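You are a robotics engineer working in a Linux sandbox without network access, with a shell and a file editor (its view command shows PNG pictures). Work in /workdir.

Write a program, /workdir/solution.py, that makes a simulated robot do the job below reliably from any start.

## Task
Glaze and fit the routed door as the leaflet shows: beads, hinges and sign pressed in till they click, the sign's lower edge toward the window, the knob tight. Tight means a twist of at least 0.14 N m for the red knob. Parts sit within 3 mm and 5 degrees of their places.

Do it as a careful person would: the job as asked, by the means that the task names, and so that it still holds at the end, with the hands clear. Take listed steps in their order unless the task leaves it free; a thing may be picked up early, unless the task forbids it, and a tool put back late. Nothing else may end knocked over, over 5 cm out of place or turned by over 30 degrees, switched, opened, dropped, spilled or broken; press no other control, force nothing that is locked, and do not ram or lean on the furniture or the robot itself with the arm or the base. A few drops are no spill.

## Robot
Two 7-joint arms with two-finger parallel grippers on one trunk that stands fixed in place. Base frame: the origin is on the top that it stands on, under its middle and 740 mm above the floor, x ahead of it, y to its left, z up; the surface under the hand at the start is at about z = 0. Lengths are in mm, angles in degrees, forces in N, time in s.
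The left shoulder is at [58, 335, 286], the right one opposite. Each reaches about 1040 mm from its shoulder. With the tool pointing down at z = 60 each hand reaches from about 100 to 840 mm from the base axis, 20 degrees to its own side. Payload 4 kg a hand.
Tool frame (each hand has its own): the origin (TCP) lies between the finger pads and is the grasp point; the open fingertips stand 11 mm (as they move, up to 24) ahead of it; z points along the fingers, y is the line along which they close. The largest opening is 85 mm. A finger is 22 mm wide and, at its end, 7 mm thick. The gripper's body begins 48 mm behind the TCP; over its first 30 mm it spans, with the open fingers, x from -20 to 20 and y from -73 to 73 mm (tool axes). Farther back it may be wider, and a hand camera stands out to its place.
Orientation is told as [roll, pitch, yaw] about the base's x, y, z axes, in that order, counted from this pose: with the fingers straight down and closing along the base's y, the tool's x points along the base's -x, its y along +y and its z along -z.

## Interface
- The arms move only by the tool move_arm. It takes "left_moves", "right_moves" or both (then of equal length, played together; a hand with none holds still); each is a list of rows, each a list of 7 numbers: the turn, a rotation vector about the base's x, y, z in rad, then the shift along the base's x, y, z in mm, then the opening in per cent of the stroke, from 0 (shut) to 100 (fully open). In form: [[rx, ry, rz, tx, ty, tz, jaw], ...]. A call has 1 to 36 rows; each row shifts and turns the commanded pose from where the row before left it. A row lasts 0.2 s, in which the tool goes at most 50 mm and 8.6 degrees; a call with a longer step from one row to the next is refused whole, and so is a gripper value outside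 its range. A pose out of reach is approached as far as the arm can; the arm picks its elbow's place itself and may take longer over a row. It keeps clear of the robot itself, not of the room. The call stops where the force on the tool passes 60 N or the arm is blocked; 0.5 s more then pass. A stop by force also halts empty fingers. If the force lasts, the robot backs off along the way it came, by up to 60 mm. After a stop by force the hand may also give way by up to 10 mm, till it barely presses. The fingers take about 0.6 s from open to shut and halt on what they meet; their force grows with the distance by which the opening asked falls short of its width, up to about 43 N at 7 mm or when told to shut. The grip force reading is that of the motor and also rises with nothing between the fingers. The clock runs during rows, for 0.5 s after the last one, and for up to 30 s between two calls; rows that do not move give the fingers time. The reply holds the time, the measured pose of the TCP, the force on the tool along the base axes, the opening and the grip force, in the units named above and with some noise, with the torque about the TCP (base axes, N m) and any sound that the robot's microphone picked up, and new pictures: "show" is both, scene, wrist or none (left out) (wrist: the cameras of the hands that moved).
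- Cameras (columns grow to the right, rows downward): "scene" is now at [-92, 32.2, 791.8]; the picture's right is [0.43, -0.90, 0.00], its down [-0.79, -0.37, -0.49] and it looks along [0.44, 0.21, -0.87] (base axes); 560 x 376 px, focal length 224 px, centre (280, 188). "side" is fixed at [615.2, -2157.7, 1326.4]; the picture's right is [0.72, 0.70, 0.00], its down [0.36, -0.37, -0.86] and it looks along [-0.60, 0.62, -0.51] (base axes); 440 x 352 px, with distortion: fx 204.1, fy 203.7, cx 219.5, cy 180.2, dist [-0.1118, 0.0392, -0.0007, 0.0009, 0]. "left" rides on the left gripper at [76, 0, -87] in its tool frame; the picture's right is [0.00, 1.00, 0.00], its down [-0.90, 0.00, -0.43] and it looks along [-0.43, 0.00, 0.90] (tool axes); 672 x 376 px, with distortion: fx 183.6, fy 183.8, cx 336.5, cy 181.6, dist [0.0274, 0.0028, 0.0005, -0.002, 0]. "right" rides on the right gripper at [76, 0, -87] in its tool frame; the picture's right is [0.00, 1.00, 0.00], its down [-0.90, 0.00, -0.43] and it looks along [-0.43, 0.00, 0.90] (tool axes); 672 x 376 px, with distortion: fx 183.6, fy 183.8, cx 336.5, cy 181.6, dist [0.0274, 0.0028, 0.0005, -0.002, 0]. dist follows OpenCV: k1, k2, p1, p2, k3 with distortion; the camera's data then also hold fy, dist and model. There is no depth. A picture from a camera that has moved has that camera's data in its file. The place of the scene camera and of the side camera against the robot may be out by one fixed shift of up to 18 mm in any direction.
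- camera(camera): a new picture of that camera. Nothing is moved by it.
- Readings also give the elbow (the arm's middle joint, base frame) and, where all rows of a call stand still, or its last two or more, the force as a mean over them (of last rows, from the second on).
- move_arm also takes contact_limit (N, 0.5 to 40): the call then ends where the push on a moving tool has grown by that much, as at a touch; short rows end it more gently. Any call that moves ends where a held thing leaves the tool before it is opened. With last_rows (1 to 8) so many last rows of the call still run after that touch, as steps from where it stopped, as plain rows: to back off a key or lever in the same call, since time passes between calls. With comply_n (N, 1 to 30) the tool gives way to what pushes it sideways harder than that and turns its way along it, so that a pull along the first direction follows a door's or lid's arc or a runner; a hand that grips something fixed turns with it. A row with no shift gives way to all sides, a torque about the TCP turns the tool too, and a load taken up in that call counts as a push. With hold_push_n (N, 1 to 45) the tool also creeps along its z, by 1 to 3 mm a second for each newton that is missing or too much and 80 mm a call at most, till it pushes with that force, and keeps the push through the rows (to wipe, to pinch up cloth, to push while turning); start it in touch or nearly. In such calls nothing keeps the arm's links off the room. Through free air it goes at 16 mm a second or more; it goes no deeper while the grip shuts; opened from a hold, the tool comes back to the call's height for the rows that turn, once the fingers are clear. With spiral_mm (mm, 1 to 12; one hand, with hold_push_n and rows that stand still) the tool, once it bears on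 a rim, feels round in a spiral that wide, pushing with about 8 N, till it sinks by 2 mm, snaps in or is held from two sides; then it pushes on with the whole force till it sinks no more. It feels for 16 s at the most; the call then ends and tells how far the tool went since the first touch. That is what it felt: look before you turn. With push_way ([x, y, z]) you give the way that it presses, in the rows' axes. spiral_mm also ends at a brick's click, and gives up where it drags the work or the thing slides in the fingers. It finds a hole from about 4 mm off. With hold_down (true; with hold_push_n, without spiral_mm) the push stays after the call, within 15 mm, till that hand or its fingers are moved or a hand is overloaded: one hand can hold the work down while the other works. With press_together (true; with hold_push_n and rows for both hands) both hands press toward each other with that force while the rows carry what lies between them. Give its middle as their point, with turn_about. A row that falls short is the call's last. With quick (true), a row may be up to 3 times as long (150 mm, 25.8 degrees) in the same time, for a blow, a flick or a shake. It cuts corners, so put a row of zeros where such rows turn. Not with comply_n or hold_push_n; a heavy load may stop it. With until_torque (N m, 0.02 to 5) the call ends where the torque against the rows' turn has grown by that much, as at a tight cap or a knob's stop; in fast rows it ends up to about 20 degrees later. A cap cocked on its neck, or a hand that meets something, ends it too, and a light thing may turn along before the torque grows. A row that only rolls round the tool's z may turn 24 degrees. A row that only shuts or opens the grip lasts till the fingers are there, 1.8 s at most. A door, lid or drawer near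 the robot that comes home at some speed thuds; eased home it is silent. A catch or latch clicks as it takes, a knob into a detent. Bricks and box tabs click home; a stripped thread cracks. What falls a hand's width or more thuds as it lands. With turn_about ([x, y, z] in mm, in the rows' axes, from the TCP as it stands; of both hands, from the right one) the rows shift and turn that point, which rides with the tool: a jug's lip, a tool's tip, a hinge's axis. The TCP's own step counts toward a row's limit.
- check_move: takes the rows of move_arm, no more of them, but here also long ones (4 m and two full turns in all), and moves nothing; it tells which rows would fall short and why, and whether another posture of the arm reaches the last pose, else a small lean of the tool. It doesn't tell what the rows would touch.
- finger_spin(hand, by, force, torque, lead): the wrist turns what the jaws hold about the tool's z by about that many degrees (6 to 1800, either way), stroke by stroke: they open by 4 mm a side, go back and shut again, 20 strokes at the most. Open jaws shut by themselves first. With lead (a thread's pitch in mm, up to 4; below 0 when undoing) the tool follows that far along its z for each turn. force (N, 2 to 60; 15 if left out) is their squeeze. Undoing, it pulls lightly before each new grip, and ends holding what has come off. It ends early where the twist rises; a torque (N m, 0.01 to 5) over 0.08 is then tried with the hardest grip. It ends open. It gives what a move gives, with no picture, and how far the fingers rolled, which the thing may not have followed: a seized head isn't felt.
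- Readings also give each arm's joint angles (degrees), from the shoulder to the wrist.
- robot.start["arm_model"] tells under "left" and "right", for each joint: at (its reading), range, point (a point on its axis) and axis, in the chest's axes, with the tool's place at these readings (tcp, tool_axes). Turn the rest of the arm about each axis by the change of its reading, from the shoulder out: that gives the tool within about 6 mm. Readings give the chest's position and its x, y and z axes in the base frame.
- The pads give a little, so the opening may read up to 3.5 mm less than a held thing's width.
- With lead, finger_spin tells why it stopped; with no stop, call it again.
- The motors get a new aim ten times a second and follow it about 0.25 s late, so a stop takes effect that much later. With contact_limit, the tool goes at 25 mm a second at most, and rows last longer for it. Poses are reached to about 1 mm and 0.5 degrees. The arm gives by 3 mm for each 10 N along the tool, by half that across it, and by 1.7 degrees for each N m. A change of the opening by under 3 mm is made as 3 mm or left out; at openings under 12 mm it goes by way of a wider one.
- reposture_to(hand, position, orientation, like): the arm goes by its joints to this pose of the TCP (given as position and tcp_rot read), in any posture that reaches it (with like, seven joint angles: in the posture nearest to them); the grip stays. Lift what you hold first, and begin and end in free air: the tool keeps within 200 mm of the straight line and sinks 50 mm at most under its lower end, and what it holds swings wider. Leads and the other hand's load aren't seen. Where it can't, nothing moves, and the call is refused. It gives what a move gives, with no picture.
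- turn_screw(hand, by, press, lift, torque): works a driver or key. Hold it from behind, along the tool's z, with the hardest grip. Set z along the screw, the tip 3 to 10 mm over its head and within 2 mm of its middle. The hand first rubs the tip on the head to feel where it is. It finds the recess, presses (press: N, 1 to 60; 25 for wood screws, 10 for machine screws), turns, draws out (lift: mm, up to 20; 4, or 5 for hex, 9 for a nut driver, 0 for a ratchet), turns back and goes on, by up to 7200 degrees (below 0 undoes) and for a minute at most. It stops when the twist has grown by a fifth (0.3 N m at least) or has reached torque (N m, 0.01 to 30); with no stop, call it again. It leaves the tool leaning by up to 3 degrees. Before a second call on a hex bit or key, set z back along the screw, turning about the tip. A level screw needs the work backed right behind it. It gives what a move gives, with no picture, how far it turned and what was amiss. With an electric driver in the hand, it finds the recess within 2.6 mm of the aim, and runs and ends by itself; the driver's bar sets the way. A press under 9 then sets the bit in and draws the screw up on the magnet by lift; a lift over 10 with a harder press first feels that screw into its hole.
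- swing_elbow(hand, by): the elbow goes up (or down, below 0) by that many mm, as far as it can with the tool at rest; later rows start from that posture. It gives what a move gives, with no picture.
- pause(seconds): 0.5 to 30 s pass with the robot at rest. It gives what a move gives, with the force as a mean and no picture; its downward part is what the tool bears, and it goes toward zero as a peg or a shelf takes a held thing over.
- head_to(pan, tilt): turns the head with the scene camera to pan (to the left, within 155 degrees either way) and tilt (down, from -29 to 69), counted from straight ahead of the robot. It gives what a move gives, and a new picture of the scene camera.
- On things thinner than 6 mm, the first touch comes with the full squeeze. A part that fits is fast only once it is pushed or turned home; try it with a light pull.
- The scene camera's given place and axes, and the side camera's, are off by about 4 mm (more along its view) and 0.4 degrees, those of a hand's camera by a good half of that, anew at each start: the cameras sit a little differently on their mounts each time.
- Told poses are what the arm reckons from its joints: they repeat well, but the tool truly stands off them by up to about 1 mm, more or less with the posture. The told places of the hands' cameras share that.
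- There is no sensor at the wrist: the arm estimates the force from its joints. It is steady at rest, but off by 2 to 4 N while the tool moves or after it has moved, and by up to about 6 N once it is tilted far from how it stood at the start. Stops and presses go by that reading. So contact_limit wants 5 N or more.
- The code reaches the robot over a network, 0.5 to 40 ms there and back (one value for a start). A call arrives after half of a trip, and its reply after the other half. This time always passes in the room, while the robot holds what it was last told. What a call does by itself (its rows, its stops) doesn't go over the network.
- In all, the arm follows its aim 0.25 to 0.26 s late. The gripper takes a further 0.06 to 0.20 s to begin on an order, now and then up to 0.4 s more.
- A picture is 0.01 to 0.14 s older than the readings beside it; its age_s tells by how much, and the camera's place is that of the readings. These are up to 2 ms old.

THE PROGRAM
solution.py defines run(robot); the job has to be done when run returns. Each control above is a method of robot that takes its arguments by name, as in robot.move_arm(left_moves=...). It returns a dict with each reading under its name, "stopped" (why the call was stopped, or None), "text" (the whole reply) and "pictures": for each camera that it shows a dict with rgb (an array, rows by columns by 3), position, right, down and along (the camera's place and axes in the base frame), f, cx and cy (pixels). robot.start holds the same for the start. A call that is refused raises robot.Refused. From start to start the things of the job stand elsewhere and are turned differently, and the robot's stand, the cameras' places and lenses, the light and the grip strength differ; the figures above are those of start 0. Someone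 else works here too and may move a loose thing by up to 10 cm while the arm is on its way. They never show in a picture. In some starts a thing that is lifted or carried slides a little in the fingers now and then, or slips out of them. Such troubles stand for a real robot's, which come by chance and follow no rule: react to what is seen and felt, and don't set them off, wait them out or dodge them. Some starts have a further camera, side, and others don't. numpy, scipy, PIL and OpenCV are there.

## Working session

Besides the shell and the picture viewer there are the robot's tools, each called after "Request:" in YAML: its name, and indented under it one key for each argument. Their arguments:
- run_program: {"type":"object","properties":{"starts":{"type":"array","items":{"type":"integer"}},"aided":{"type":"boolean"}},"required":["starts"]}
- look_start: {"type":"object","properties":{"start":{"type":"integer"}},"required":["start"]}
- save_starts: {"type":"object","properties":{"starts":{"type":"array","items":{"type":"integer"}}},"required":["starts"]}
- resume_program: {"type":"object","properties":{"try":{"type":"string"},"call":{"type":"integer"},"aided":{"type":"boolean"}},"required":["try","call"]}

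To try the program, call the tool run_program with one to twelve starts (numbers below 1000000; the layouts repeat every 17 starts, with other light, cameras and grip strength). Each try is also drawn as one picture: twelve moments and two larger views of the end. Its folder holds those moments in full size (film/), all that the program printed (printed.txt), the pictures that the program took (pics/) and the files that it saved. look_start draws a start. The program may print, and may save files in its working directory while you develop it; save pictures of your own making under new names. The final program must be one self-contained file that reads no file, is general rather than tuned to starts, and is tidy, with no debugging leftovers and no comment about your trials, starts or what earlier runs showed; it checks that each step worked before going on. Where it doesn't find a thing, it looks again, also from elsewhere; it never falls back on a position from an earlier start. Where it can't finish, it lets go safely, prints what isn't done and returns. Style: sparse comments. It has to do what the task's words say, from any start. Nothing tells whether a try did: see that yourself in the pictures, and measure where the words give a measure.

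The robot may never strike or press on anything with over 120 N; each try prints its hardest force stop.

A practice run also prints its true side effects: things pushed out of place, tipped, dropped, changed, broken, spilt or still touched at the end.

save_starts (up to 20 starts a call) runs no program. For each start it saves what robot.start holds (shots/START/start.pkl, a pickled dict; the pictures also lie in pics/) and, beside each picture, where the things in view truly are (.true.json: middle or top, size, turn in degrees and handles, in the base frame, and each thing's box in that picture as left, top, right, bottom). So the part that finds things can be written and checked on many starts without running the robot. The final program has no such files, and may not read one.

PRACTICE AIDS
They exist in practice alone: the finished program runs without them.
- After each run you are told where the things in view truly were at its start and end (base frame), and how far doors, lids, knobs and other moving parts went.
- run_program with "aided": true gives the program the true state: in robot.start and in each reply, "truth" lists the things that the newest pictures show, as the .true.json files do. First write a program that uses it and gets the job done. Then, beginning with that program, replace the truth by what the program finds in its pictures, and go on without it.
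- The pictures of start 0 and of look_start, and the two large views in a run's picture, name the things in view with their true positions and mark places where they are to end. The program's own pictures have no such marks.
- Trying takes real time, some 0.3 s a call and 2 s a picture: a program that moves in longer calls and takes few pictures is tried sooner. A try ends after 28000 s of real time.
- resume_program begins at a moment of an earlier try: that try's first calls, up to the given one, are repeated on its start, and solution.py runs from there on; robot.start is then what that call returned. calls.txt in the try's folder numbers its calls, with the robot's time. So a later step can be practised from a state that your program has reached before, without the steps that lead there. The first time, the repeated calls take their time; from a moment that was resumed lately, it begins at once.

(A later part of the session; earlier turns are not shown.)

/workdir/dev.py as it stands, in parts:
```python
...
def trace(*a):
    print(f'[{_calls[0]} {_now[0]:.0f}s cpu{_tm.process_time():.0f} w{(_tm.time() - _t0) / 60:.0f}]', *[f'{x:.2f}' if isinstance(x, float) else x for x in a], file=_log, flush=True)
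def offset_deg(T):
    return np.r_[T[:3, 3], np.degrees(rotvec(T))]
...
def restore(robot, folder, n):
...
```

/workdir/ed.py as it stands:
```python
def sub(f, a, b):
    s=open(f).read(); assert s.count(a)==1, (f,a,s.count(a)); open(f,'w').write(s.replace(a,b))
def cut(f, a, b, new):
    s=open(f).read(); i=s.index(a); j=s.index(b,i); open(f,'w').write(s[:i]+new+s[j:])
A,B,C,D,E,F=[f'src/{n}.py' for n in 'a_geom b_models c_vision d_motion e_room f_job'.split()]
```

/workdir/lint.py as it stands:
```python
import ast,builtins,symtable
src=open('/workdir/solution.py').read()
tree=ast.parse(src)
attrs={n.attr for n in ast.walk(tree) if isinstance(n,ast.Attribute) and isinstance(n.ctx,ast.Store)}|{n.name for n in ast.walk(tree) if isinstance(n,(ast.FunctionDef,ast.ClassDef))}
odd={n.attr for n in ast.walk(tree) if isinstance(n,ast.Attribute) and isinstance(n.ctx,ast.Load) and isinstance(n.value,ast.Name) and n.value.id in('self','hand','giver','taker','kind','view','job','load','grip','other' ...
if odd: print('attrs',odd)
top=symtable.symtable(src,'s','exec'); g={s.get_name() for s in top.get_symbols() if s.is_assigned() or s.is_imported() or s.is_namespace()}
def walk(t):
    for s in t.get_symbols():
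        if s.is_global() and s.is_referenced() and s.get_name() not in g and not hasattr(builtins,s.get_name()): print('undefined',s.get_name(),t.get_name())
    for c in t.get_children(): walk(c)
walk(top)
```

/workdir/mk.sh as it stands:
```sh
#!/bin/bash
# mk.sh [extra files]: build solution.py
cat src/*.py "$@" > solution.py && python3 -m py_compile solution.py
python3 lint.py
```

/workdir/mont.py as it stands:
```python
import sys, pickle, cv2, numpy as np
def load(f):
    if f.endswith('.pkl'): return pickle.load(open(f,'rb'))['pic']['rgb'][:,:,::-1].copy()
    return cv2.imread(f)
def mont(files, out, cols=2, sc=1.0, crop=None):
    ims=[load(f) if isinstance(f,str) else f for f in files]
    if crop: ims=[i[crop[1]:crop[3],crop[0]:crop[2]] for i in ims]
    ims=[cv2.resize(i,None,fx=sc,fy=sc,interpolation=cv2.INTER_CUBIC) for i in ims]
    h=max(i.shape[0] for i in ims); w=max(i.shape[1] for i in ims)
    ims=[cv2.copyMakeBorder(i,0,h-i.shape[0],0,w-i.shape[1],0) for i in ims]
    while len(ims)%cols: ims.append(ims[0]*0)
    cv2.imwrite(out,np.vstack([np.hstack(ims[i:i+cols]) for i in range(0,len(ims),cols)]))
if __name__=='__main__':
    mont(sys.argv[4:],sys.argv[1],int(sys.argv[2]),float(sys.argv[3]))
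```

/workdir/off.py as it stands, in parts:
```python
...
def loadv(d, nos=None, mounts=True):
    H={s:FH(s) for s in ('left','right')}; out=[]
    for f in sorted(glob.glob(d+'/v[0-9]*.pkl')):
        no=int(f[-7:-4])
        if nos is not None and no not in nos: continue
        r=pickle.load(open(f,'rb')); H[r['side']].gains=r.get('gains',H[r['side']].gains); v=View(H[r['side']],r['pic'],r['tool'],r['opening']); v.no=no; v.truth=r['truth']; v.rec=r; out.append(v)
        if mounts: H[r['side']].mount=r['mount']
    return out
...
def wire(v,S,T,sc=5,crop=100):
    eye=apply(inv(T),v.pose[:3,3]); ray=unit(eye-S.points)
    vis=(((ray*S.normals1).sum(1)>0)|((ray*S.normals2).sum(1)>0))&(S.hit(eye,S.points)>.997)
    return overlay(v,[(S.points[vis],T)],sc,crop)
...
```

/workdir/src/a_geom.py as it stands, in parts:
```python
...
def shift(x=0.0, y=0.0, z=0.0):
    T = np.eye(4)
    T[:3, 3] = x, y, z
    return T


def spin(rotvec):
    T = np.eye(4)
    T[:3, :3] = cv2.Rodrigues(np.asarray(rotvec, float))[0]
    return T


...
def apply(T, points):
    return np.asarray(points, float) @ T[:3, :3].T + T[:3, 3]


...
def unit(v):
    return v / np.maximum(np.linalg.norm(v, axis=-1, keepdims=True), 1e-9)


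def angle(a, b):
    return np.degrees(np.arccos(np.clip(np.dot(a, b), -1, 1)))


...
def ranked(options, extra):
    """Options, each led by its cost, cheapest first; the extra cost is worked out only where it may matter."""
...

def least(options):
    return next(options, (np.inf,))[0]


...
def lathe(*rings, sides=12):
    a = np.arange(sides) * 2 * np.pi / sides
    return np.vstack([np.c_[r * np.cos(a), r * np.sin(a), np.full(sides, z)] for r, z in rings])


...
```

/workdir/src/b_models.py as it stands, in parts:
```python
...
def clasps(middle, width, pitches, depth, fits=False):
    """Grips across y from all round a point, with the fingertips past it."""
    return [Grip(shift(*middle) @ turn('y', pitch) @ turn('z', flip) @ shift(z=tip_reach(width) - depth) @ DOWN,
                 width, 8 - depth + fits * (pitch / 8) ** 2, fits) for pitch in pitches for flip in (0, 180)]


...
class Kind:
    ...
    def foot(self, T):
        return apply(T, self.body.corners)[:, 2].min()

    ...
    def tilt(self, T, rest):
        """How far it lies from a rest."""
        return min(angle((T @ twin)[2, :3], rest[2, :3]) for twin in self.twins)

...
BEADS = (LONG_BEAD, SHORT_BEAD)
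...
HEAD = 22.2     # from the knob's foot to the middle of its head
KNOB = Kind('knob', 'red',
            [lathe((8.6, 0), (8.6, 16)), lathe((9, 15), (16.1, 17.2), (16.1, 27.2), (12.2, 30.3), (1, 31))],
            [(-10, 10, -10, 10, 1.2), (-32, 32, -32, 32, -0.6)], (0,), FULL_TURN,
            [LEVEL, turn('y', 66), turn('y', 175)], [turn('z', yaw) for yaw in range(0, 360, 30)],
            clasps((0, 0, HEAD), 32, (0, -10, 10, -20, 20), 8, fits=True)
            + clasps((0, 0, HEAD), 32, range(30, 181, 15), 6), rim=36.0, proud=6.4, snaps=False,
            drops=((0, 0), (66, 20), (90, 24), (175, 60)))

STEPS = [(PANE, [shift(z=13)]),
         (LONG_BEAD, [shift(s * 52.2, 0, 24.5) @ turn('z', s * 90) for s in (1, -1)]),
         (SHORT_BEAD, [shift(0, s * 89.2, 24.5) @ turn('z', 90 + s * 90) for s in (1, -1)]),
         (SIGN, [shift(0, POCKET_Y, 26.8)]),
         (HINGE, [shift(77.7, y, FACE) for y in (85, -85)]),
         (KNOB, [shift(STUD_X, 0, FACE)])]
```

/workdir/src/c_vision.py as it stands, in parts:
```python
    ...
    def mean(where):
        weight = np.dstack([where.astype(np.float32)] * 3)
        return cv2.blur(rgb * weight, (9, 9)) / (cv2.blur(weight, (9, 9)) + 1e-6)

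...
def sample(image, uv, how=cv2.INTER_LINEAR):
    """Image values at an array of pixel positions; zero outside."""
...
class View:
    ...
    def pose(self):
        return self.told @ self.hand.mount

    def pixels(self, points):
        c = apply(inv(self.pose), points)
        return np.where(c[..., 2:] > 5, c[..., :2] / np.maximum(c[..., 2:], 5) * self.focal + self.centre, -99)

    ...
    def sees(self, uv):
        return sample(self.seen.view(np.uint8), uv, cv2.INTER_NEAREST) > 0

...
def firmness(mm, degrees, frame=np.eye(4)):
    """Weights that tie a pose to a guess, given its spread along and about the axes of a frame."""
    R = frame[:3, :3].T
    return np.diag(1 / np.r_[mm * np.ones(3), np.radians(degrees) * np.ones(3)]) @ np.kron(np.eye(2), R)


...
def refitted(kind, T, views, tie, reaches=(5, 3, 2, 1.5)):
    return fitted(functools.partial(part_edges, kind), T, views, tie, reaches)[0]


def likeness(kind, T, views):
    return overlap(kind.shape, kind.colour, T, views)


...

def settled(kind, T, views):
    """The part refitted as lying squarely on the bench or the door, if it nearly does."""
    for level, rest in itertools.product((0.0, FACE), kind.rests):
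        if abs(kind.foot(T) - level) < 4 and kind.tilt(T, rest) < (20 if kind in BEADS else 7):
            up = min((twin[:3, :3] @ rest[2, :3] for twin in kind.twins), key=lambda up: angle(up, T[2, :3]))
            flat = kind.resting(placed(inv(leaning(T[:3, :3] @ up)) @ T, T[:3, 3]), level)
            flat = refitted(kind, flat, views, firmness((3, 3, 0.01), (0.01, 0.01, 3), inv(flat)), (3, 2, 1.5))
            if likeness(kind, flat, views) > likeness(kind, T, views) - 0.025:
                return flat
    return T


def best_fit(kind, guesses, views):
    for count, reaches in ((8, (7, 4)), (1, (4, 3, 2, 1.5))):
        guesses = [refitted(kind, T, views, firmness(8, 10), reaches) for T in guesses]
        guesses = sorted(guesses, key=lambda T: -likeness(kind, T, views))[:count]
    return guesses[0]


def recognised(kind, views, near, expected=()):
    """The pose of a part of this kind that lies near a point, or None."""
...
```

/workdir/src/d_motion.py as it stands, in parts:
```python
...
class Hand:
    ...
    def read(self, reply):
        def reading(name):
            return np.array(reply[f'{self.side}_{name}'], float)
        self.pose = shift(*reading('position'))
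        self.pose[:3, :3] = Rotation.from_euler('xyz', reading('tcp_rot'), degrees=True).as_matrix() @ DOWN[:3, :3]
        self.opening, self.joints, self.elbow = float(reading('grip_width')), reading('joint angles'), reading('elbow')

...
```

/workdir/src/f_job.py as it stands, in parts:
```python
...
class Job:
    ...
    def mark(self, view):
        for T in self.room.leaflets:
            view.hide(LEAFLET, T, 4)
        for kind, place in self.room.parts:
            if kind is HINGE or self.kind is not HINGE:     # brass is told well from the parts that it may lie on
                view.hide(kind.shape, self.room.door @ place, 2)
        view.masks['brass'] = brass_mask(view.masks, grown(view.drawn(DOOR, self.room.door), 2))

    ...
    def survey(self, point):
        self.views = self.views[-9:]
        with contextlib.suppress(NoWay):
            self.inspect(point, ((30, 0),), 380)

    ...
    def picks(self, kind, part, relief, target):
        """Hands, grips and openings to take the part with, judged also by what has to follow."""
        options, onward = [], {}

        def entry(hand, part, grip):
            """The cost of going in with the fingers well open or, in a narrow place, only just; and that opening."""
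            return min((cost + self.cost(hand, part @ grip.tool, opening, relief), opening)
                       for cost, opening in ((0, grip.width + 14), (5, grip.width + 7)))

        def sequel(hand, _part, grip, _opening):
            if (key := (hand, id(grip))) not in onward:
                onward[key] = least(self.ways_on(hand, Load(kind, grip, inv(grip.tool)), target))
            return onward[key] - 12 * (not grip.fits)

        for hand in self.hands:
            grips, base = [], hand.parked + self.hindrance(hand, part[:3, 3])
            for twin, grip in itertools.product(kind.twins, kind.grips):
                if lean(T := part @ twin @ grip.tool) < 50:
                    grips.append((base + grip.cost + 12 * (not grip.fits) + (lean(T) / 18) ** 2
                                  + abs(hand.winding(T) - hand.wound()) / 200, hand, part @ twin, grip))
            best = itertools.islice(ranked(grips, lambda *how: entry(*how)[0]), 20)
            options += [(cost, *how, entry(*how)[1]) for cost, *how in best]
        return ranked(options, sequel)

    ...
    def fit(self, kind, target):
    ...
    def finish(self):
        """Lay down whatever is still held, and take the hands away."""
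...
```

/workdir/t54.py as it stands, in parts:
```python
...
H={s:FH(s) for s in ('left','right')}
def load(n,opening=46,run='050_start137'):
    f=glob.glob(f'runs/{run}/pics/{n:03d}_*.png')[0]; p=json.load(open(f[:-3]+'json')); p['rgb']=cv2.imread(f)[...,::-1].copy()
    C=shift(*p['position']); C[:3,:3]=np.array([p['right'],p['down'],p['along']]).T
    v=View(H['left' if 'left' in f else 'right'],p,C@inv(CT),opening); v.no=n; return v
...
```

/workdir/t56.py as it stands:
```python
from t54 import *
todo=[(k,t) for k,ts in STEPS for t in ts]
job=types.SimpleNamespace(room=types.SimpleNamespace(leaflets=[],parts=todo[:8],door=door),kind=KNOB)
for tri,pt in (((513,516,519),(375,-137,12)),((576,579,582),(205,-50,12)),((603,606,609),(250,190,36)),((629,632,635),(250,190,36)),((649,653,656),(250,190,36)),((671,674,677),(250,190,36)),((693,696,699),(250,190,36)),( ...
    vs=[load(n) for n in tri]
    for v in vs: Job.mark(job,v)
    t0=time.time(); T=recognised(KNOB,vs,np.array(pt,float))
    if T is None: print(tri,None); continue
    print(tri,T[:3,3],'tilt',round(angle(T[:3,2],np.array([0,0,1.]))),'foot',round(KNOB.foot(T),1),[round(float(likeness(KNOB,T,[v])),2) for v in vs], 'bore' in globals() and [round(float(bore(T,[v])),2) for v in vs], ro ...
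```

```bash
cd /workdir && cp -r src old/src_050b 2>/dev/null; cat > e9.py <<'EOF'
from ed import *
sub(C,'''def settled(kind, T, views):''','''def bore(T, views):
    """Above zero if the knob's foot shows its dark hole at this pose; zero if the foot isn't seen."""
    points = apply(T, [lathe((0.7, 0), (2.2, 0), sides=6), lathe((6.5, 0))])
    scores = []
    for view in views:
        uv = view.pixels(points)
        if view.sees(uv).all() and unit(T[:3, 3] - view.pose[:3, 3]) @ T[:3, 2] > 0.4:
            hole, rim = sample(view.rgb[..., 0].astype(np.float32), uv)
            scores.append(0.7 - hole.min() / max(np.median(rim), 1))
    return np.mean(scores) if scores else 0.0


def settled(kind, T, views):''')
sub(C,'''def best_fit(kind, guesses, views):
    for count, reaches in ((8, (7, 4)), (1, (4, 3, 2, 1.5))):
        guesses = [refitted(kind, T, views, firmness(8, 10), reaches) for T in guesses]
        guesses = sorted(guesses, key=lambda T: -likeness(kind, T, views))[:count]
''','''def best_fit(kind, guesses, views):
    def merit(T):       # from above, the knob has much the same outline on its head as on its foot
        return likeness(kind, T, views) + (0.25 * bore(T, views) if kind is KNOB else 0)

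    for count, reaches in ((8, (7, 4)), (1, (4, 3, 2, 1.5))):
        guesses = [refitted(kind, T, views, firmness(8, 10), reaches) for T in guesses]
        guesses = sorted(guesses, key=merit, reverse=True)[:count]
''')
sub(A,'''def least(options):''','''def varied(options, sort):
    """The options, but no more than two of a sort."""
    counts = collections.Counter()
    for option in options:
        counts[sort(option)] += 1
        if counts[sort(option)] <= 2:
            yield option


def least(options):''')
sub(F,'''            best = itertools.islice(ranked(grips, lambda *how: entry(*how)[0]), 20)
''','''            best = itertools.islice(varied(ranked(grips, lambda *how: entry(*how)[0]), lambda way: id(way[-1])), 20)
''')
EOF
python3 e9.py && python3 t56.py; ls t4*.py t5*.py >/dev/null; grep -l "KNOB" t*.py
```

```text
[247.88 306.69   0.1   -0.01  -0.    -0.05]
right [250.33 310.31   0.1   -0.01  -0.     0.  ] 0.10130243780276535 [-1.23  0.51  2.87 -0.11  0.14  0.23]
left [250.36 310.06   0.12  -0.01  -0.01   0.06] 0.13311877882791529 [ 0.64  1.16  2.51  0.05  0.16 -0.07]
(513, 516, 519) [ 375.06 -136.96    0.  ] tilt 0 foot 0.0 [0.96, 0.96, 0.98] [0.0, 0.0, 0.0] 0.6
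(576, 579, 582) [205.21 -49.6   31.25] tilt 175 foot 0.0 [0.94, 0.96, 0.95] [0.41, 0.43, 0.35] 0.7
(603, 606, 609) [250.25 188.59  55.25] tilt 175 foot 24.0 [0.96, 0.78, 0.85] [0.35, 0.54, 0.47] 0.7
(629, 632, 635) [252.5  185.59  55.25] tilt 175 foot 24.0 [0.87, 0.9, 0.86] [0.49, 0.53, 0.48] 0.7
(649, 653, 656) [251.5  185.08  55.25] tilt 175 foot 24.0 [0.88, 0.88, 0.86] [0.5, 0.53, 0.47] 0.6
(671, 674, 677) [252.11 184.83  55.25] tilt 175 foot 24.0 [0.86, 0.88, 0.86] [0.49, 0.53, 0.44] 0.6
(693, 696, 699) [252.34 187.42  55.25] tilt 175 foot 24.0 [0.89, 0.88, 0.87] [0.49, 0.53, 0.51] 0.6
(713, 716, 719) [255.07 187.63  55.25] tilt 175 foot 24.0 [0.86, 0.89, 0.88] [0.47, 0.51, 0.53] 0.6
(752, 758, 763) [ 83.65 255.45  31.25] tilt 175 foot 0.0 [0.94, 0.94, 0.95] [0.43, 0.0, 0.43] 1.4
(771, 776, 781) [ 85.36 254.93  31.25] tilt 175 foot 0.0 [0.93, 0.91, 0.94] [0.54, 0.49, 0.44] 1.0
(994, 997, 1000) [220.86 187.05  55.25] tilt 175 foot 24.0 [0.87, 0.88, 0.86] [0.57, 0.46, 0.56] 0.5
(1060, 1065, 1070) [115.29 259.86   7.86] tilt 66 foot -0.0 [0.93, 0.85, 0.93] [0.0, 0.0, 0.0] 1.3
(1079, 1084, 1089) [115.59 260.08   7.86] tilt 66 foot 0.0 [0.94, 0.92, 0.92] [0.0, 0.0, 0.0] 1.0
(1203, 1208, 1213) [116.08 260.27   7.86] tilt 66 foot 0.0 [0.95, 0.93, 0.94] [0.0, 0.0, 0.0] 1.0
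t54.py
t56.py
```

```bash
cd /workdir && cat > t57.py <<'EOF'
from off import *
import re
for f in sorted(glob.glob('runs/03[79]_*/trace.txt')+glob.glob('runs/041_*/trace.txt')):
    for l in open(f):
        if 'found knob' in l:
            m=re.search(r'found knob \[(.*?)\] \[(.*?)\] like (\S+) \[(.*?)\]',l)
            p=np.array(m[1].split(),float); r=np.array(m[2].split(),float); nos=[int(x) for x in m[4].split(',')]
            vs=loadv(f[:-10],nos)
            if not vs: print(f,'no views'); continue
            T=recognised(KNOB,vs,np.r_[p[:2],12])
            old=angle(spin(np.radians(r))[:3,2],np.array([0,0,1.]))
            print(f[5:-10],p,round(old),'->',None if T is None else ((T[:3,3]-p).round(1),round(angle(T[:3,2],np.array([0,0,1.]))),round(float(likeness(KNOB,T,vs)),2)))
EOF
python3 t57.py
```

```text
037_start68 [201.18 -78.28  -0.  ] 0 -> (array([-0.,  0., -0.]), 0, 0.97)
037_start69 [ 374.78 -138.28    0.  ] 0 -> (array([-0.,  0.,  0.]), 0, 0.94)
037_start70 [ 99.69 -82.65   0.  ] 0 -> (array([-0., -0.,  0.]), 0, 0.97)
037_start71 [193.   -41.79   0.  ] 0 -> (array([ 0., -0.,  0.]), 0, 0.97)
037_start73 [230.15 -17.31  -0.  ] 0 -> (array([ 0., -0., -0.]), 0, 0.98)
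037_start74 [ 280.79 -163.24    0.  ] 0 -> (array([0., 0., 0.]), 0, 0.96)
037_start74 [ 374.59 -174.63    0.  ] 0 -> (array([ 0., -0.,  0.]), 0, 0.96)
037_start76 [ 377.49 -166.88    0.  ] 0 -> (array([-0.,  0.,  0.]), 0, 0.97)
037_start77 [ 422.75 -144.61   -0.  ] 0 -> (array([ 0., -0., -0.]), 0, 0.97)
037_start78 [ 167.26 -142.57    0.  ] 0 -> (array([-0., -0.,  0.]), 0, 0.96)
037_start86 [ 374.04 -137.69    0.  ] 0 -> (array([ 0. , -0.1,  0. ]), 0, 0.95)
039_start72 [104.46  70.8    0.  ] 0 -> (array([ 0., -0.,  0.]), 0, 0.97)
039_start75 [  95.05 -154.85    0.  ] 0 -> (array([-0., -0.,  0.]), 0, 0.96)
039_start79 [ 256.26 -183.43    0.  ] 0 -> (array([-0.7, -2.8,  0.8]), 7, 0.97)
039_start80 [106.55 -91.6   -0.  ] 0 -> (array([-0.,  0., -0.]), 0, 0.96)
039_start81 [304.88  14.32  -0.  ] 0 -> (array([-0., -0., -0.]), 0, 0.98)
039_start82 [238.05 -17.52   0.  ] 0 -> (array([-0., -0.,  0.]), 0, 0.97)
039_start83 [ 242.9  -150.62    0.  ] 0 -> (array([ 0., -0.,  0.]), 0, 0.95)
039_start84 [ 549.   -244.54    0.  ] 0 -> (array([-0.,  0.,  0.]), 0, 0.94)
039_start88 [192.65 -41.31   0.  ] 0 -> (array([-0., -0.,  0.]), 0, 0.97)
039_start89 [104.1   71.96   0.  ] 0 -> (array([ 0., -0.,  0.]), 0, 0.96)
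039_start91 [ 280.83 -163.43    0.  ] 0 -> (array([0., 0., 0.]), 0, 0.96)
039_start92 [  93.58 -154.81    0.  ] 0 -> (array([-0., -0.,  0.]), 0, 0.96)
041_start2001 [106.98 -91.96  -0.  ] 0 -> (array([ 0.,  0., -0.]), 0, 0.96)
041_start2003 [237.67 -17.77   0.  ] 0 -> (array([-0., -0.,  0.]), 0, 0.96)
041_start2004 [ 242.81 -150.77    0.  ] 0 -> (array([-0., -0.,  0.]), 0, 0.96)
041_start2005 [ 548.36 -244.45    0.  ] 0 -> (array([-0.,  0.,  0.]), 0, 0.95)
041_start2006 [200.79 -78.45   0.  ] 0 -> (array([0., 0., 0.]), 0, 0.97)
041_start2009 [193.21 -42.55   0.  ] 0 -> (array([-0.,  0.,  0.]), 0, 0.96)
041_start2011 [229.46 -18.49   0.  ] 0 -> (array([ 0., -0.,  0.]), 0, 0.96)
041_start2012 [ 281.01 -163.2     0.  ] 0 -> (array([-0., -0.,  0.]), 0, 0.96)
041_start2014 [ 377.65 -167.24    0.  ] 0 -> (array([ 0., -0.,  0.]), 0, 0.96)
041_start2015 [ 422.08 -144.77   44.75] 179 -> (array([  0.2,   0.1, -44.7]), 0, 0.96)
041_start2015 [304.21  46.78  68.82] 156 -> (array([ -6.5,  -7.5, -44.8]), 0, 0.87)
041_start2015 [325.38  33.81  31.86] 66 -> (array([-0., -0., -0.]), 66, 0.85)
041_start2015 [299.92  42.13  67.96] 163 -> (array([  0.3,  -6.4, -44. ]), 0, 0.86)
041_start2015 [299.44  41.46  24.  ] 0 -> (array([0. , 0.1, 0. ]), 0, 0.86)
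041_start2016 [ 168.8  -140.19   44.33] 179 -> (array([ -0.1,  -0.5, -44.3]), 0, 0.95)
041_start2016 [ 168.79 -140.59   -0.  ] 0 -> (array([-0.,  0., -0.]), 0, 0.97)
041_start2017 [ 256.54 -183.14    0.  ] 0 -> (array([-0.,  0.,  0.]), 0, 0.97)
```

```bash
cd /workdir && python3 - <<'EOF'
from ed import *
sub(C,"kind.tilt(T, rest) < (20 if kind in BEADS else 7):","kind.tilt(T, rest) < (20 if kind in (*BEADS, KNOB) else 7):")
EOF
python3 - <<'EOF'
from t54 import *
pickle.dump(dict(door=door,hands=[dict(mount=H[s].mount,gains=H[s].gains) for s in ('left','right')]),open('v/c137.pkl','wb'))
S=pickle.load(open('runs/037_start86/state8.pkl','rb')); print(offset_deg(S['door']))
EOF
cat > body.py <<'EOF'
def run(robot):
    job, todo = restore(robot, '037_start86', 8)
    c = _pk.load(open('/workdir/v/c137.pkl', 'rb'))
    for h, d in zip(job.hands, c['hands']):
        h.__dict__.update(d); h.read(robot.start); h.aim = h.pose; h.jaw = 100 * h.opening / 85
    L, R = job.hands; L.parked = False; R.parked = True
    job.room.door = c['door']
    job.views = []
    job.survey(np.array([205., -50, 0]))
    job.fit(*todo[0]); job.finish(); trace('END')
EOF
./mk.sh dev.py body.py
```

```text
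[247.88 306.69   0.1   -0.01  -0.    -0.05]
right [250.33 310.31   0.1   -0.01  -0.     0.  ] 0.10130243780276535 [-1.23  0.51  2.87 -0.11  0.14  0.23]
left [250.36 310.06   0.12  -0.01  -0.01   0.06] 0.13311877882791529 [ 0.64  1.16  2.51  0.05  0.16 -0.07]
[250.79 308.18   0.     0.     0.     0.03]
```

Request:
resume_program:
  try: "050_start137"
  call: 529

```text
start 137: the program crashed; ended at 1346 s after 316 calls; force stops 0; side effects: none; picture: runs/051_start137/film.png
truly, at the start (base frame, mm): window pane middle [115.0, 583.0, 22.0], turned 6.0 degrees; long glazing bead middle [246.0, 120.0, 9.0], turned 2.0 degrees; long glazing bead middle [289.0, 61.0, 9.0], turned -2.0 degrees; short glazing bead middle [470.0, 0.0, 6.0], turned -171.0 degrees; short glazing bead middle [245.0, -38.0, 6.0], turned -59.0 degrees; first aid sign middle [112.0, 52.0, 6.0], turned -109.0 degrees; knock-in hinge middle [298.0, 547.0, 13.0], turned -106.0 degrees; knock-in hinge middle [376.0, 580.0, 13.0], turned 125.0 degrees; red knob middle [375.0, -137.0, 16.0], turned 95.0 degrees; leaflet middle [529.0, -580.0, 133.0], turned -90.0 degrees; leaflet middle [501.0, 288.0, 133.0], turned -90.0 degrees; hinge side middle [260.0, -335.0, 47.0], turned 180.0 degrees; grooved shelf middle [260.0, -298.0, 42.0], turned -90.0 degrees; plain side middle [260.0, -386.0, 41.0], turned 180.0 degrees; grooved shelf middle [260.0, -254.0, 42.0], turned -90.0 degrees; end board middle [260.0, -210.0, 46.0], turned -90.0 degrees
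truly, at the end (base frame, mm): window pane middle [250.0, 309.0, 21.0], turned -90.0 degrees; long glazing bead middle [303.0, 309.0, 25.0], turned -90.0 degrees; long glazing bead middle [199.0, 309.0, 25.0], turned 90.0 degrees; short glazing bead middle [251.0, 220.0, 25.0], turned 90.0 degrees; first aid sign middle [251.0, 432.0, 27.0], turned -90.0 degrees; knock-in hinge middle [337.0, 394.0, 31.0], turned -90.0 degrees; knock-in hinge middle [337.0, 224.0, 31.0], turned -90.0 degrees; red knob middle [250.0, 187.0, 40.0], turned 6.0 degrees; routed door frame middle [251.0, 309.0, 21.0], turned -90.0 degrees; leaflet middle [501.0, 288.0, 133.0], turned -90.0 degrees; hinge block middle [290.0, 700.0, 8.0], turned -90.0 degrees; pane rest middle [138.0, 574.0, 7.0], turned 0.0 degrees; end board middle [260.0, -166.0, 46.0], turned -90.0 degrees; end board middle [260.0, -210.0, 46.0], turned -90.0 degrees; grooved shelf middle [260.0, -254.0, 42.0], turned -90.0 degrees
Traceback (most recent call last):
  File "solution.py", line 1993, in run
    job.fit(*todo[0]); job.finish(); trace('END')
    ~~~~~~~^^^^^^^^^^
  File "solution.py", line 1961, in _fit2
    return _fit(self, kind, target)
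  File "solution.py", line 1880, in fit
    raise Trouble(f'the {kind.name} would not stay in its place')
<run_path>.Trouble: the knob would not stay in its place
```

```bash
cd /workdir && cut -c1-190 runs/051_start137/trace.txt | head -70
```

```text
[3 827s cpu5 w9] STEP 8 knob
[5 830s cpu6 w9]    swivel left 15.90 [ 52.  39. -22.  84.  16.  60. 102.]
[13 837s cpu7 w9] found knob [205.85 -47.87  31.25] [ 143.73 -101.33   -4.42] like 0.96 [502, 503, 504] 
[13 837s cpu18 w9] pick left cost 102.55 lean 5.00 at 0.00 fits False 46
[16 852s cpu18 w9] pregrasp 505 [ 0.13  0.22  0.   -0.02 -0.07  0.07] like 0.96 0.96
[19 857s cpu18 w9] shut 32.00 off [0.32 1.02 0.09]
[19 857s cpu20 w9] set down (3, 150) 4.99
[23 867s cpu20 w9]    swivel left 19.85 [ 81.  27.  47. 134. -36.  37. -38.]
[25 872s cpu20 w9]    swivel left 15.25 [ 65.  25.  38. 139. -32.  30. -90.]
[38 887s cpu22 w10] found knob [247.75 186.74  55.25] [-43.   169.82  -2.08] like 0.87 [506, 507, 508] 
[38 887s cpu25 w10] pick right cost 103.27 lean 5.00 at 0.00 fits False 46
[41 896s cpu25 w10]    swivel left 19.17 [  -4.   15.   71.  100.  -14.   75. -102.]
[42 897s cpu25 w10]    joints left [241. 643. 300.] [ -10.   12.   61.  100.  -11.   74. -106.]
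[47 907s cpu25 w10] pregrasp 509 [-0.55  0.22  0.04  0.05  0.   -0.3 ] like 0.86 0.87
[50 912s cpu25 w10] shut 32.40 off [ 0.08  0.14 -0.7 ]
[50 912s cpu26 w10] set down (3, 120) 4.99
[64 929s cpu28 w10] found knob [251.1  189.65  55.25] [171.26  50.11  -7.48] like 0.88 [510, 511, 512] 
[64 929s cpu38 w10] pick right cost 102.26 lean 5.00 at 0.00 fits False 46
[66 942s cpu38 w11]    swivel right 15.39 [ 59.  49. -18.  74.  12.  63.  15.]
[68 944s cpu39 w11] pregrasp 513 [-1.18 -0.47  0.1  -0.07 -0.06 -0.49] like 0.82 0.87
[71 949s cpu39 w11] shut 32.00 off [ 0.12 -0.39 -0.1 ]
[71 949s cpu40 w11] set down (3, 90) 4.99
[85 966s cpu41 w11] found knob [252.27 190.62  55.25] [  40.19 -170.45    1.75] like 0.88 [514, 515, 516] 
[85 966s cpu50 w11] pick right cost 102.25 lean 5.00 at 0.00 fits False 46
[88 978s cpu51 w11] pregrasp 517 [-0.72 -0.24  0.06 -0.07 -0.03 -0.11] like 0.84 0.87
[91 983s cpu51 w11] shut 32.00 off [-0.59 -0.09 -0.3 ]
[91 983s cpu52 w11] set down (3, 60) 4.99
[105 1000s cpu54 w11] found knob [250.65 186.93  55.25] [-169.4    44.54   -1.94] like 0.87 [518, 519, 520] 
[105 1000s cpu63 w12] pick right cost 102.19 lean 5.00 at 0.00 fits False 46
[108 1013s cpu63 w12] pregrasp 521 [-0.71  0.   -0.03 -0.   -0.06 -0.01] like 0.86 0.87
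[111 1018s cpu63 w12] shut 32.00 off [-0.12  0.2  -0.11]
[111 1018s cpu64 w12] set down (3, 0) 4.99
[125 1034s cpu66 w12] found knob [250.91 187.56  55.25] [169.33 -57.61  -7.66] like 0.87 [522, 523, 524] 
[125 1034s cpu71 w12] pick right cost 102.21 lean 5.00 at 0.00 fits False 46
[128 1042s cpu71 w12] pregrasp 525 [-1.12 -0.41  0.05 -0.05 -0.04 -0.1 ] like 0.85 0.87
[131 1048s cpu71 w12] shut 32.00 off [-0.28  0.42 -0.56]
[131 1048s cpu72 w12] set down (3, 30) 5.00
[145 1065s cpu74 w12] found knob [251.94 188.77  55.25] [  89.54 -153.09   -6.68] like 0.88 [526, 527, 528] 
[145 1065s cpu80 w13] pick right cost 112.36 lean 5.00 at 0.00 fits False 46
[148 1074s cpu80 w13] pregrasp 529 [-1.16  0.29 -0.05 -0.03 -0.06 -0.1 ] like 0.85 0.86
[151 1079s cpu80 w13] shut 32.00 off [ 0.04 -0.07 -0.51]
[151 1079s cpu81 w13] set down (3, 120) 4.99
[165 1096s cpu83 w13] found knob [251.96 187.51  55.25] [-173.47   42.68    7.57] like 0.88 [530, 531, 532] 
[165 1096s cpu90 w13] pick right cost 112.26 lean 5.00 at 0.00 fits False 46
[168 1107s cpu90 w13] pregrasp 533 [-0.88  0.02  0.01 -0.05 -0.05 -0.07] like 0.86 0.86
[171 1112s cpu90 w13] shut 32.40 off [ 0.22 -0.96 -0.44]
[171 1112s cpu91 w13] set down (3, 90) 4.99
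[185 1129s cpu93 w13] found knob [252.65 189.34  55.25] [  79.71 -156.65   -4.18] like 0.87 [534, 535, 536] 
[185 1129s cpu99 w14] pick right cost 112.25 lean 5.00 at 0.00 fits False 46
[188 1138s cpu99 w14] pregrasp 537 [-1.14 -0.21  0.04 -0.05 -0.07 -0.28] like 0.84 0.86
[191 1143s cpu99 w14] shut 32.00 off [0.04 0.62 0.23]
[191 1143s cpu100 w14] set down (3, 150) 4.99
[205 1160s cpu101 w14] found knob [250.52 186.31  55.25] [-51.87 171.01   7.6 ] like 0.87 [538, 539, 540] 
[205 1160s cpu112 w14] pick right cost 112.26 lean 5.00 at 0.00 fits False 46
[208 1174s cpu112 w14] pregrasp 541 [-0.51  0.29 -0.05  0.01 -0.06 -0.14] like 0.86 0.87
[211 1179s cpu112 w14] shut 32.00 off [ 0.08  0.01 -0.33]
[211 1179s cpu113 w14] set down (3, 60) 4.99
[225 1196s cpu115 w15] found knob [251.6  186.47  55.25] [ -43.52 -169.65   -1.9 ] like 0.87 [542, 543, 544] 
[225 1196s cpu122 w15] pick right cost 112.26 lean 5.00 at 0.00 fits False 46
[228 1206s cpu122 w15] pregrasp 545 [-0.93 -0.03 -0.04 -0.06 -0.02  0.32] like 0.85 0.87
[231 1211s cpu122 w15] shut 31.70 off [ 0.15  0.01 -0.13]
[231 1211s cpu123 w15] set down (3, 0) 4.99
[245 1228s cpu125 w15] found knob [251.98 187.04  55.25] [-122.64 -125.08    2.05] like 0.87 [546, 547, 548] 
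[245 1228s cpu132 w15] pick right cost 112.26 lean 5.00 at 0.00 fits False 46
[248 1238s cpu132 w15] pregrasp 549 [-0.86  0.07 -0.03 -0.05 -0.02  0.27] like 0.86 0.88
[251 1244s cpu132 w15] shut 32.00 off [ 0.89 -0.3   0.04]
[251 1244s cpu133 w15] set down (3, 30) 5.00
[265 1261s cpu135 w16] found knob [252.19 186.71  55.25] [  93.47 -153.49   -7.84] like 0.88 [550, 551, 552] 
[265 1261s cpu144 w16] pick right cost 117.10 lean 5.00 at 0.00 fits False 46
[268 1272s cpu144 w16] pregrasp 553 [-1.21  0.3  -0.07 -0.03 -0.03  0.14] like 0.86 0.87
```

```bash
cd /workdir && python3 - <<'EOF'
from ed import *
sub(B,'''            + clasps((0, 0, HEAD), 32, range(30, 181, 15), 6), rim=36.0, proud=6.4, snaps=False,
            drops=((0, 0), (66, 20), (90, 24), (175, 60)))''','''            + clasps((0, 0, HEAD), 32, (*range(30, 121, 15), 180), 6)
            + clasps((0, 0, HEAD - 5.5), 32, (130, 140, 150), 6), rim=36.0, proud=6.4, snaps=False,
            drops=((0, 0), (66, 20), (90, 24), (105, 32), (175, 70)))''')
EOF
./mk.sh dev.py body.py
```

```text
(no output)
```

Request:
resume_program:
  try: "050_start137"
  call: 529

```text
start 137: the program ran to its end; ended at 1555 s after 279 calls; force stops 0; side effects: none; picture: runs/052_start137/film.png
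truly, at the start (base frame, mm): window pane middle [115.0, 583.0, 22.0], turned 6.0 degrees; long glazing bead middle [246.0, 120.0, 9.0], turned 2.0 degrees; long glazing bead middle [289.0, 61.0, 9.0], turned -2.0 degrees; short glazing bead middle [470.0, 0.0, 6.0], turned -171.0 degrees; short glazing bead middle [245.0, -38.0, 6.0], turned -59.0 degrees; first aid sign middle [112.0, 52.0, 6.0], turned -109.0 degrees; knock-in hinge middle [298.0, 547.0, 13.0], turned -106.0 degrees; knock-in hinge middle [376.0, 580.0, 13.0], turned 125.0 degrees; red knob middle [375.0, -137.0, 16.0], turned 95.0 degrees; leaflet middle [529.0, -580.0, 133.0], turned -90.0 degrees; leaflet middle [501.0, 288.0, 133.0], turned -90.0 degrees; hinge side middle [260.0, -335.0, 47.0], turned 180.0 degrees; grooved shelf middle [260.0, -298.0, 42.0], turned -90.0 degrees; plain side middle [260.0, -386.0, 41.0], turned 180.0 degrees; grooved shelf middle [260.0, -254.0, 42.0], turned -90.0 degrees; end board middle [260.0, -210.0, 46.0], turned -90.0 degrees
truly, at the end (base frame, mm): window pane middle [250.0, 308.0, 21.0], turned -90.0 degrees; long glazing bead middle [301.0, 309.0, 25.0], turned -90.0 degrees; long glazing bead middle [197.0, 309.0, 25.0], turned 90.0 degrees; short glazing bead middle [249.0, 220.0, 25.0], turned 90.0 degrees; first aid sign middle [249.0, 432.0, 27.0], turned -90.0 degrees; knock-in hinge middle [336.0, 394.0, 31.0], turned -90.0 degrees; knock-in hinge middle [336.0, 224.0, 31.0], turned -89.0 degrees; red knob middle [169.0, 309.0, 40.0], turned 147.0 degrees; hinge block middle [290.0, 700.0, 8.0], turned -90.0 degrees; guard rail middle [145.0, -580.0, 6.0], turned 0.0 degrees; pane rest middle [138.0, 574.0, 7.0], turned 0.0 degrees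; guard rail middle [100.0, -675.0, 6.0], turned 0.0 degrees; door rest middle [260.0, -845.0, 9.0], turned 0.0 degrees; leaflet middle [529.0, -580.0, 133.0], turned -90.0 degrees; guard rail middle [100.0, -485.0, 6.0], turned 0.0 degrees; plain side middle [260.0, -386.0, 41.0], turned 180.0 degrees
```

```bash
cd /workdir && cut -c1-170 runs/052_start137/trace.txt | grep -v -E "swivel|joints"
```

```text
[3 826s cpu4 w0] STEP 8 knob
[13 837s cpu6 w0] found knob [205.65 -47.84  31.25] [176.94 -17.45  -7.07] like 0.96 [502, 503, 504] 
[13 837s cpu19 w1] pick left cost 86.85 lean 45.00 at 13.23 fits False 46
[20 865s cpu19 w1]    hop refused left [162.57 -62.45 102.96] [  98.   40.    1.  102.   32.   65. -100.] [ 103.   45.    0.  101.   41.   68. -149.]
[20 865s cpu19 w1] pick right cost 89.36 lean 40.26 at 11.10 fits False 46
[42 897s cpu19 w1] pregrasp 505 [ 1.4  -0.04 -1.22 -0.06 -0.01  0.1 ] like 0.89 0.91
[45 902s cpu19 w1] shut 32.00 off [-0.27  0.24  0.43]
[45 902s cpu20 w1] set down (3, 0) 35.01
[50 911s cpu20 w1]    >> stopped (right hand): the held thing left the tool; the commanded pose is now the measured one
[50 911s cpu20 w1] TROUBLE the knob slipped out of the right hand
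[78 947s cpu23 w2] found knob [386.77  89.31  31.25] [175.44  30.9    7.31] like 0.97 [509, 510, 511] 
[78 947s cpu33 w2] pick right cost 93.50 lean 45.00 at 11.10 fits False 46
[92 983s cpu34 w2] pregrasp 512 [ 2.31 -0.48 -2.22  0.02  0.    0.03] like 0.82 0.86
[95 988s cpu34 w3] shut 31.70 off [-0.64 -0.05 -0.71]
[95 988s cpu34 w3] set down (3, 0) 35.01
[117 1020s cpu36 w3] found knob [221.16 183.93  31.86] [-0.44 66.    0.68] like 0.83 [513, 514, 515] 
[117 1020s cpu48 w3] pick right cost 51.21 lean 36.00 at 8.63 fits False 46
[123 1038s cpu48 w3] pregrasp 516 [-0.02  0.22 -0.06 -0.42  0.02 -0.62] like 0.77 0.77
[126 1043s cpu48 w3] shut 31.70 off [-0.23  0.37  0.02]
[126 1043s cpu48 w3] set down (0, 120) 29.99
[148 1074s cpu51 w4] found knob [252.07 191.77  25.45] [ -5.09 -16.94 158.77] like 0.85 [517, 518, 519] 
[148 1074s cpu55 w4] pick right cost 2.10 lean 2.82 at -2.65 fits True 46
[152 1084s cpu55 w4] pregrasp 520 [-1.22  0.    0.02 -0.03 -0.01  0.44] like 0.86 0.89
[155 1089s cpu55 w4] shut 32.00 off [-0.22  0.31 -0.6 ]
[161 1097s cpu55 w4] in hand 521 [-0.   -0.    0.26] like 0.82 0.82
[161 1097s cpu55 w4] legibility False
[161 1097s cpu55 w4] door [ 0.82 -0.66 -0.09] 0.08
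[162 1099s cpu55 w4]   at [ -2.54  -0.58 -13.97   0.08  -0.1   -0.13] stopped in row 7 (right hand): the force
[163 1108s cpu55 w4]    >> the right tool went since the first touch: [-2.1, -0.6, -7.4]
[163 1108s cpu55 w4]   at [-2.79  0.68 -6.31  0.38  0.3  -0.13] stopped in row 3 (right hand): it sank a
[163 1108s cpu55 w4]   end [-1.48  0.36  6.68  0.19 -0.46  0.06]
[169 1124s cpu58 w5] spin 45  [-0.65  0.33 -0.13  0.29 -0.01 44.98] [  87.   60.   20.   56.  -22.   67. -103.] 2.29
[171 1132s cpu58 w5] spin 45  [-0.82  0.6  -0.62  0.11  0.14 44.78] [  86.   60.   17.   56.  -19.   67. -104.] 2.29
[173 1140s cpu58 w5] spin 45  [-0.84 -0.21  0.39 -0.01  0.19 45.19] [  85.   60.   15.   55.  -16.   67. -106.] 2.29
[175 1149s cpu58 w5] spin 45  [-0.69  0.53 -0.13  0.18 -0.05 44.78] [  85.   59.   14.   56.  -16.   67. -105.] 2.29
[177 1157s cpu58 w5] spin 45  [-1.43 -0.02 -0.69  0.07  0.23 44.99] [  85.   60.   14.   55.  -16.   67. -106.] 2.29
[179 1165s cpu58 w5] spin 45  [-0.98  0.88 -0.82 -0.06  0.06 45.28] [  84.   59.   14.   55.  -15.   67. -106.] 2.29
[181 1173s cpu58 w5] spin 45  [-1.48  1.   -0.1  -0.15  0.25 44.99] [  84.   60.   14.   55.  -15.   67. -106.] 2.29
[183 1181s cpu58 w5] spin 45  [-0.86  0.9  -0.23  0.   -0.13 44.98] [  84.   59.   13.   56.  -15.   67. -106.] 2.29
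[185 1189s cpu58 w5] spin 45  [-1.6   0.97 -0.6  -0.12  0.16 44.79] [  84.   59.   13.   55.  -14.   67. -106.] 2.29
[187 1198s cpu58 w6] spin 45  [-0.78  0.61  0.38 -0.38  0.04 45.39] [  84.   60.   13.   55.  -14.   67. -107.] 2.29
[189 1206s cpu58 w6] spin 45  [-0.81  0.1  -0.02 -0.1  -0.17 44.88] [  84.   60.   12.   55.  -14.   67. -106.] 2.29
[191 1214s cpu58 w6] spin 45  [-1.37  0.3  -0.4   0.12  0.14 45.08] [  84.   59.   12.   56.  -14.   66. -107.] 2.29
[193 1222s cpu58 w6] spin 45  [-0.72  0.72 -0.03 -0.   -0.13 44.88] [  84.   59.   12.   55.  -14.   67. -107.] 2.29
[195 1231s cpu58 w6] spin 45  [-1.23  0.73 -0.11 -0.2   0.35 44.79] [  84.   60.   12.   55.  -13.   67. -107.] 2.29
[197 1239s cpu58 w6] spin 45  [-1.16  0.85 -0.31  0.05 -0.22 45.08] [  83.   59.   12.   55.  -14.   66. -107.] 2.29
[199 1247s cpu58 w6] spin 45  [-1.33  1.12 -1.01 -0.1   0.15 45.29] [  84.   59.   12.   55.  -13.   67. -107.] 2.29
[201 1255s cpu58 w6] spin 45  [-0.97  0.37 -0.21  0.09 -0.09 44.88] [  83.   59.   11.   55.  -13.   66. -107.] 2.29
[203 1263s cpu58 w7] spin 45  [-1.51  1.09 -0.4  -0.01  0.42 44.89] [  84.   59.   12.   55.  -13.   66. -107.] 2.29
[205 1272s cpu58 w7] spin 45  [-0.69  0.52 -0.23 -0.3   0.08 45.19] [  83.   60.   11.   55.  -13.   67. -108.] 2.29
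[207 1280s cpu58 w7] spin 45  [-0.72  0.72 -0.23 -0.15 -0.07 44.58] [  83.   59.   11.   55.  -13.   67. -107.] 2.29
[209 1288s cpu58 w7] spin 45  [-1.15  1.25 -1.02  0.02 -0.13 45.38] [  83.   59.   11.   55.  -13.   66. -108.] 2.29
[211 1296s cpu58 w7] spin 45  [-1.04  0.66 -0.72 -0.21  0.12 45.09] [  83.   59.   11.   55.  -13.   67. -108.] 2.29
[213 1304s cpu58 w7] spin 45  [-1.15  0.64 -1.21 -0.17  0.02 44.98] [  83.   59.   11.   55.  -13.   67. -108.] 2.29
[215 1312s cpu58 w7] spin 45  [-1.61  1.07 -0.4   0.27 -0.24 44.98] [  83.   59.   11.   56.  -13.   66. -107.] 2.29
[217 1321s cpu58 w7] spin 45  [-1.84  0.94  0.81 -0.2   0.34 44.89] [  83.   59.   11.   55.  -12.   67. -108.] 2.29
[219 1329s cpu58 w8] spin 45  [-1.83  1.24 -0.19 -0.08  0.06 44.78] [  83.   59.   11.   55.  -12.   66. -107.] 2.29
[221 1337s cpu58 w8] spin 45  [-1.11 -0.16 -1.   -0.22 -0.11 45.18] [  83.   60.   10.   54.  -12.   67. -108.] 2.29
[223 1345s cpu58 w8] spin 45  [-0.81  1.01 -1.03  0.27 -0.24 44.98] [  83.   59.   10.   56.  -12.   66. -107.] 2.29
[225 1353s cpu58 w8] spin 45  [-0.13  0.83 -0.25  0.03  0.1  45.28] [  83.   59.   10.   55.  -12.   66. -108.] 2.29
[227 1362s cpu58 w8] spin 45  [-0.65  0.62 -1.33  0.14  0.04 44.78] [  83.   59.   10.   55.  -12.   66. -108.] 2.29
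[229 1370s cpu58 w8] spin 45  [-1.28  0.53  0.3   0.02  0.1  44.98] [  83.   59.   10.   55.  -12.   66. -108.] 2.29
[231 1378s cpu58 w8] spin 45  [-1.09  0.45 -0.31 -0.03 -0.03 45.18] [  83.   59.   10.   55.  -12.   66. -108.] 2.29
[233 1386s cpu58 w8] spin 45  [-0.84  0.7  -0.82  0.09 -0.09 44.78] [  83.   59.   10.   55.  -12.   66. -108.] 2.29
[235 1394s cpu58 w8] spin 45  [-1.82  0.84  0.71 -0.06  0.29 44.89] [  83.   59.   10.   55.  -12.   66. -108.] 2.29
[237 1403s cpu58 w8] spin 45  [-0.64  0.84 -0.23  0.01 -0.13 45.08] [  83.   59.   10.   55.  -12.   66. -108.] 2.29
[239 1411s cpu58 w8] spin 45  [-0.82  0.6  -0.52  0.05 -0.22 45.18] [  83.   59.   10.   55.  -12.   66. -108.] 2.29
[241 1419s cpu58 w9] spin 45  [-1.25  1.34 -0.52  0.39  0.03 45.18] [  83.   59.   10.   56.  -12.   66. -108.] 2.29
[243 1427s cpu58 w9] spin 45  [-1.89  1.02 -0.09 -0.06  0.52 44.59] [  83.   59.   10.   55.  -12.   66. -108.] 2.29
[245 1435s cpu58 w9] spin 45  [-0.83  0.19 -0.22 -0.05 -0.26 44.98] [  83.   59.   10.   55.  -12.   67. -108.] 2.29
[247 1444s cpu58 w9] spin 45  [-1.73  1.15 -0.7   0.12  0.14 45.18] [  83.   59.   10.   56.  -12.   66. -108.] 2.29
[249 1452s cpu58 w9] spin 45  [-1.27  0.93 -0.31 -0.23  0.44 45.19] [  83.   59.   10.   55.  -12.   67. -108.] 2.29
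[251 1460s cpu58 w9] spin 45  [-0.02  0.13 -0.55  0.03 -0.22 44.68] [  83.   59.   10.   55.  -12.   67. -107.] 2.29
[253 1468s cpu58 w9] spin 45  [-0.68  0.53  0.07 -0.34  0.17 44.99] [  83.   60.   10.   55.  -12.   67. -108.] 2.29
[255 1476s cpu58 w9] spin 45  [-0.43  0.77 -0.24  0.39  0.03 45.18] [  83.   59.   10.   56.  -12.   66. -108.] 2.29
[257 1484s cpu58 w9] spin 45  [-1.42  0.49 -0.9  -0.03 -0.03 45.08] [  83.   59.   10.   55.  -12.   66. -108.] 2.29
[259 1493s cpu58 w10] spin 45  [-1.28  1.03 -0.11  0.43  0.16 44.78] [  83.   59.   10.   56.  -12.   66. -108.] 2.29
[261 1501s cpu58 w10] spin 45  [-0.63  0.23 -0.13 -0.23  0.44 45.19] [  83.   60.   10.   55.  -12.   67. -108.] 2.29
[263 1509s cpu58 w10] spin 45  [-0.09  1.14 -0.46 -0.06 -0.26 44.78] [  82.   59.   10.   55.  -12.   67. -107.] 2.29
[265 1524s cpu58 w10]    >> stopped: the twist at the wrist rose to the torque asked for
[265 1524s cpu58 w10] spin 45 the twist at the wrist rose to the torque asked for [-0.2  -0.4   0.37  0.22  0.16  8.71] [ 80.  59.   2.  55.  -4.  66. -76.] 2.29
[267 1537s cpu58 w10]    >> stopped: the twist at the wrist rose to the torque asked for
[267 1537s cpu58 w10] spin 45 the twist at the wrist rose to the torque asked for [ 0.37 -0.09  0.64 -0.08 -0.19  5.61] [ 79.  60.   1.  54.  -4.  66. -73.] 2.29
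[273 1545s cpu58 w10] touch -0.22
[273 1545s cpu58 w10] secure knob -0.22 False
[278 1555s cpu58 w10] END
```

```bash
cd /workdir && cat > t58.py <<'EOF'
from off import *
todo=[(k,t) for k,ts in STEPS for t in ts]
ims=[]
for nos,p in (([513,514,515],(235,185,12)),([517,518,519],(252,190,12))):
    vs=loadv('runs/052_start137',nos)
    job=types.SimpleNamespace(room=types.SimpleNamespace(leaflets=[],parts=todo[:8],door=vs[0].rec['door']),kind=KNOB)
    for v in vs: Job.mark(job,v)
    T=recognised(KNOB,vs,np.array(p,float)); print(offset_deg(T),angle(T[:3,2],np.array([0,0,1.])),KNOB.foot(T),likeness(KNOB,T,vs))
    ims+=[wire(v,KNOB.shape,T,4,60) for v in vs]
    for v in vs:
        c=v.pixels(apply(T,KNOB.middle)).astype(int); ims.append(cv2.resize(v.masks['red'][c[1]-30:c[1]+30,c[0]-30:c[0]+30][...,None]*np.uint8([0,0,120])//1+v.rgb[c[1]-30:c[1]+30,c[0]-30:c[0]+30,::-1]//2,(240,240),interpolation=0))
F=shift(*apply(T,(0,0,HEAD))[:2],24); F=refitted(KNOB,F,vs,firmness((3,3,.01),(.01,.01,3))); print(offset_deg(F),likeness(KNOB,F,vs))
mont(ims,'v/a.png',6,1)
EOF
python3 t58.py
```

```text
[221.16 183.9   31.86 -17.76  64.24 -25.77] 65.99986295325647 24.001200860829584 0.8324230387288977
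[252.37 192.31  25.78  12.01  -7.55   9.47] 14.165771165772782 23.695053664904368 0.8455683771176037
[249.95 187.54  24.     0.     0.     7.25] 0.8516510596352883
```

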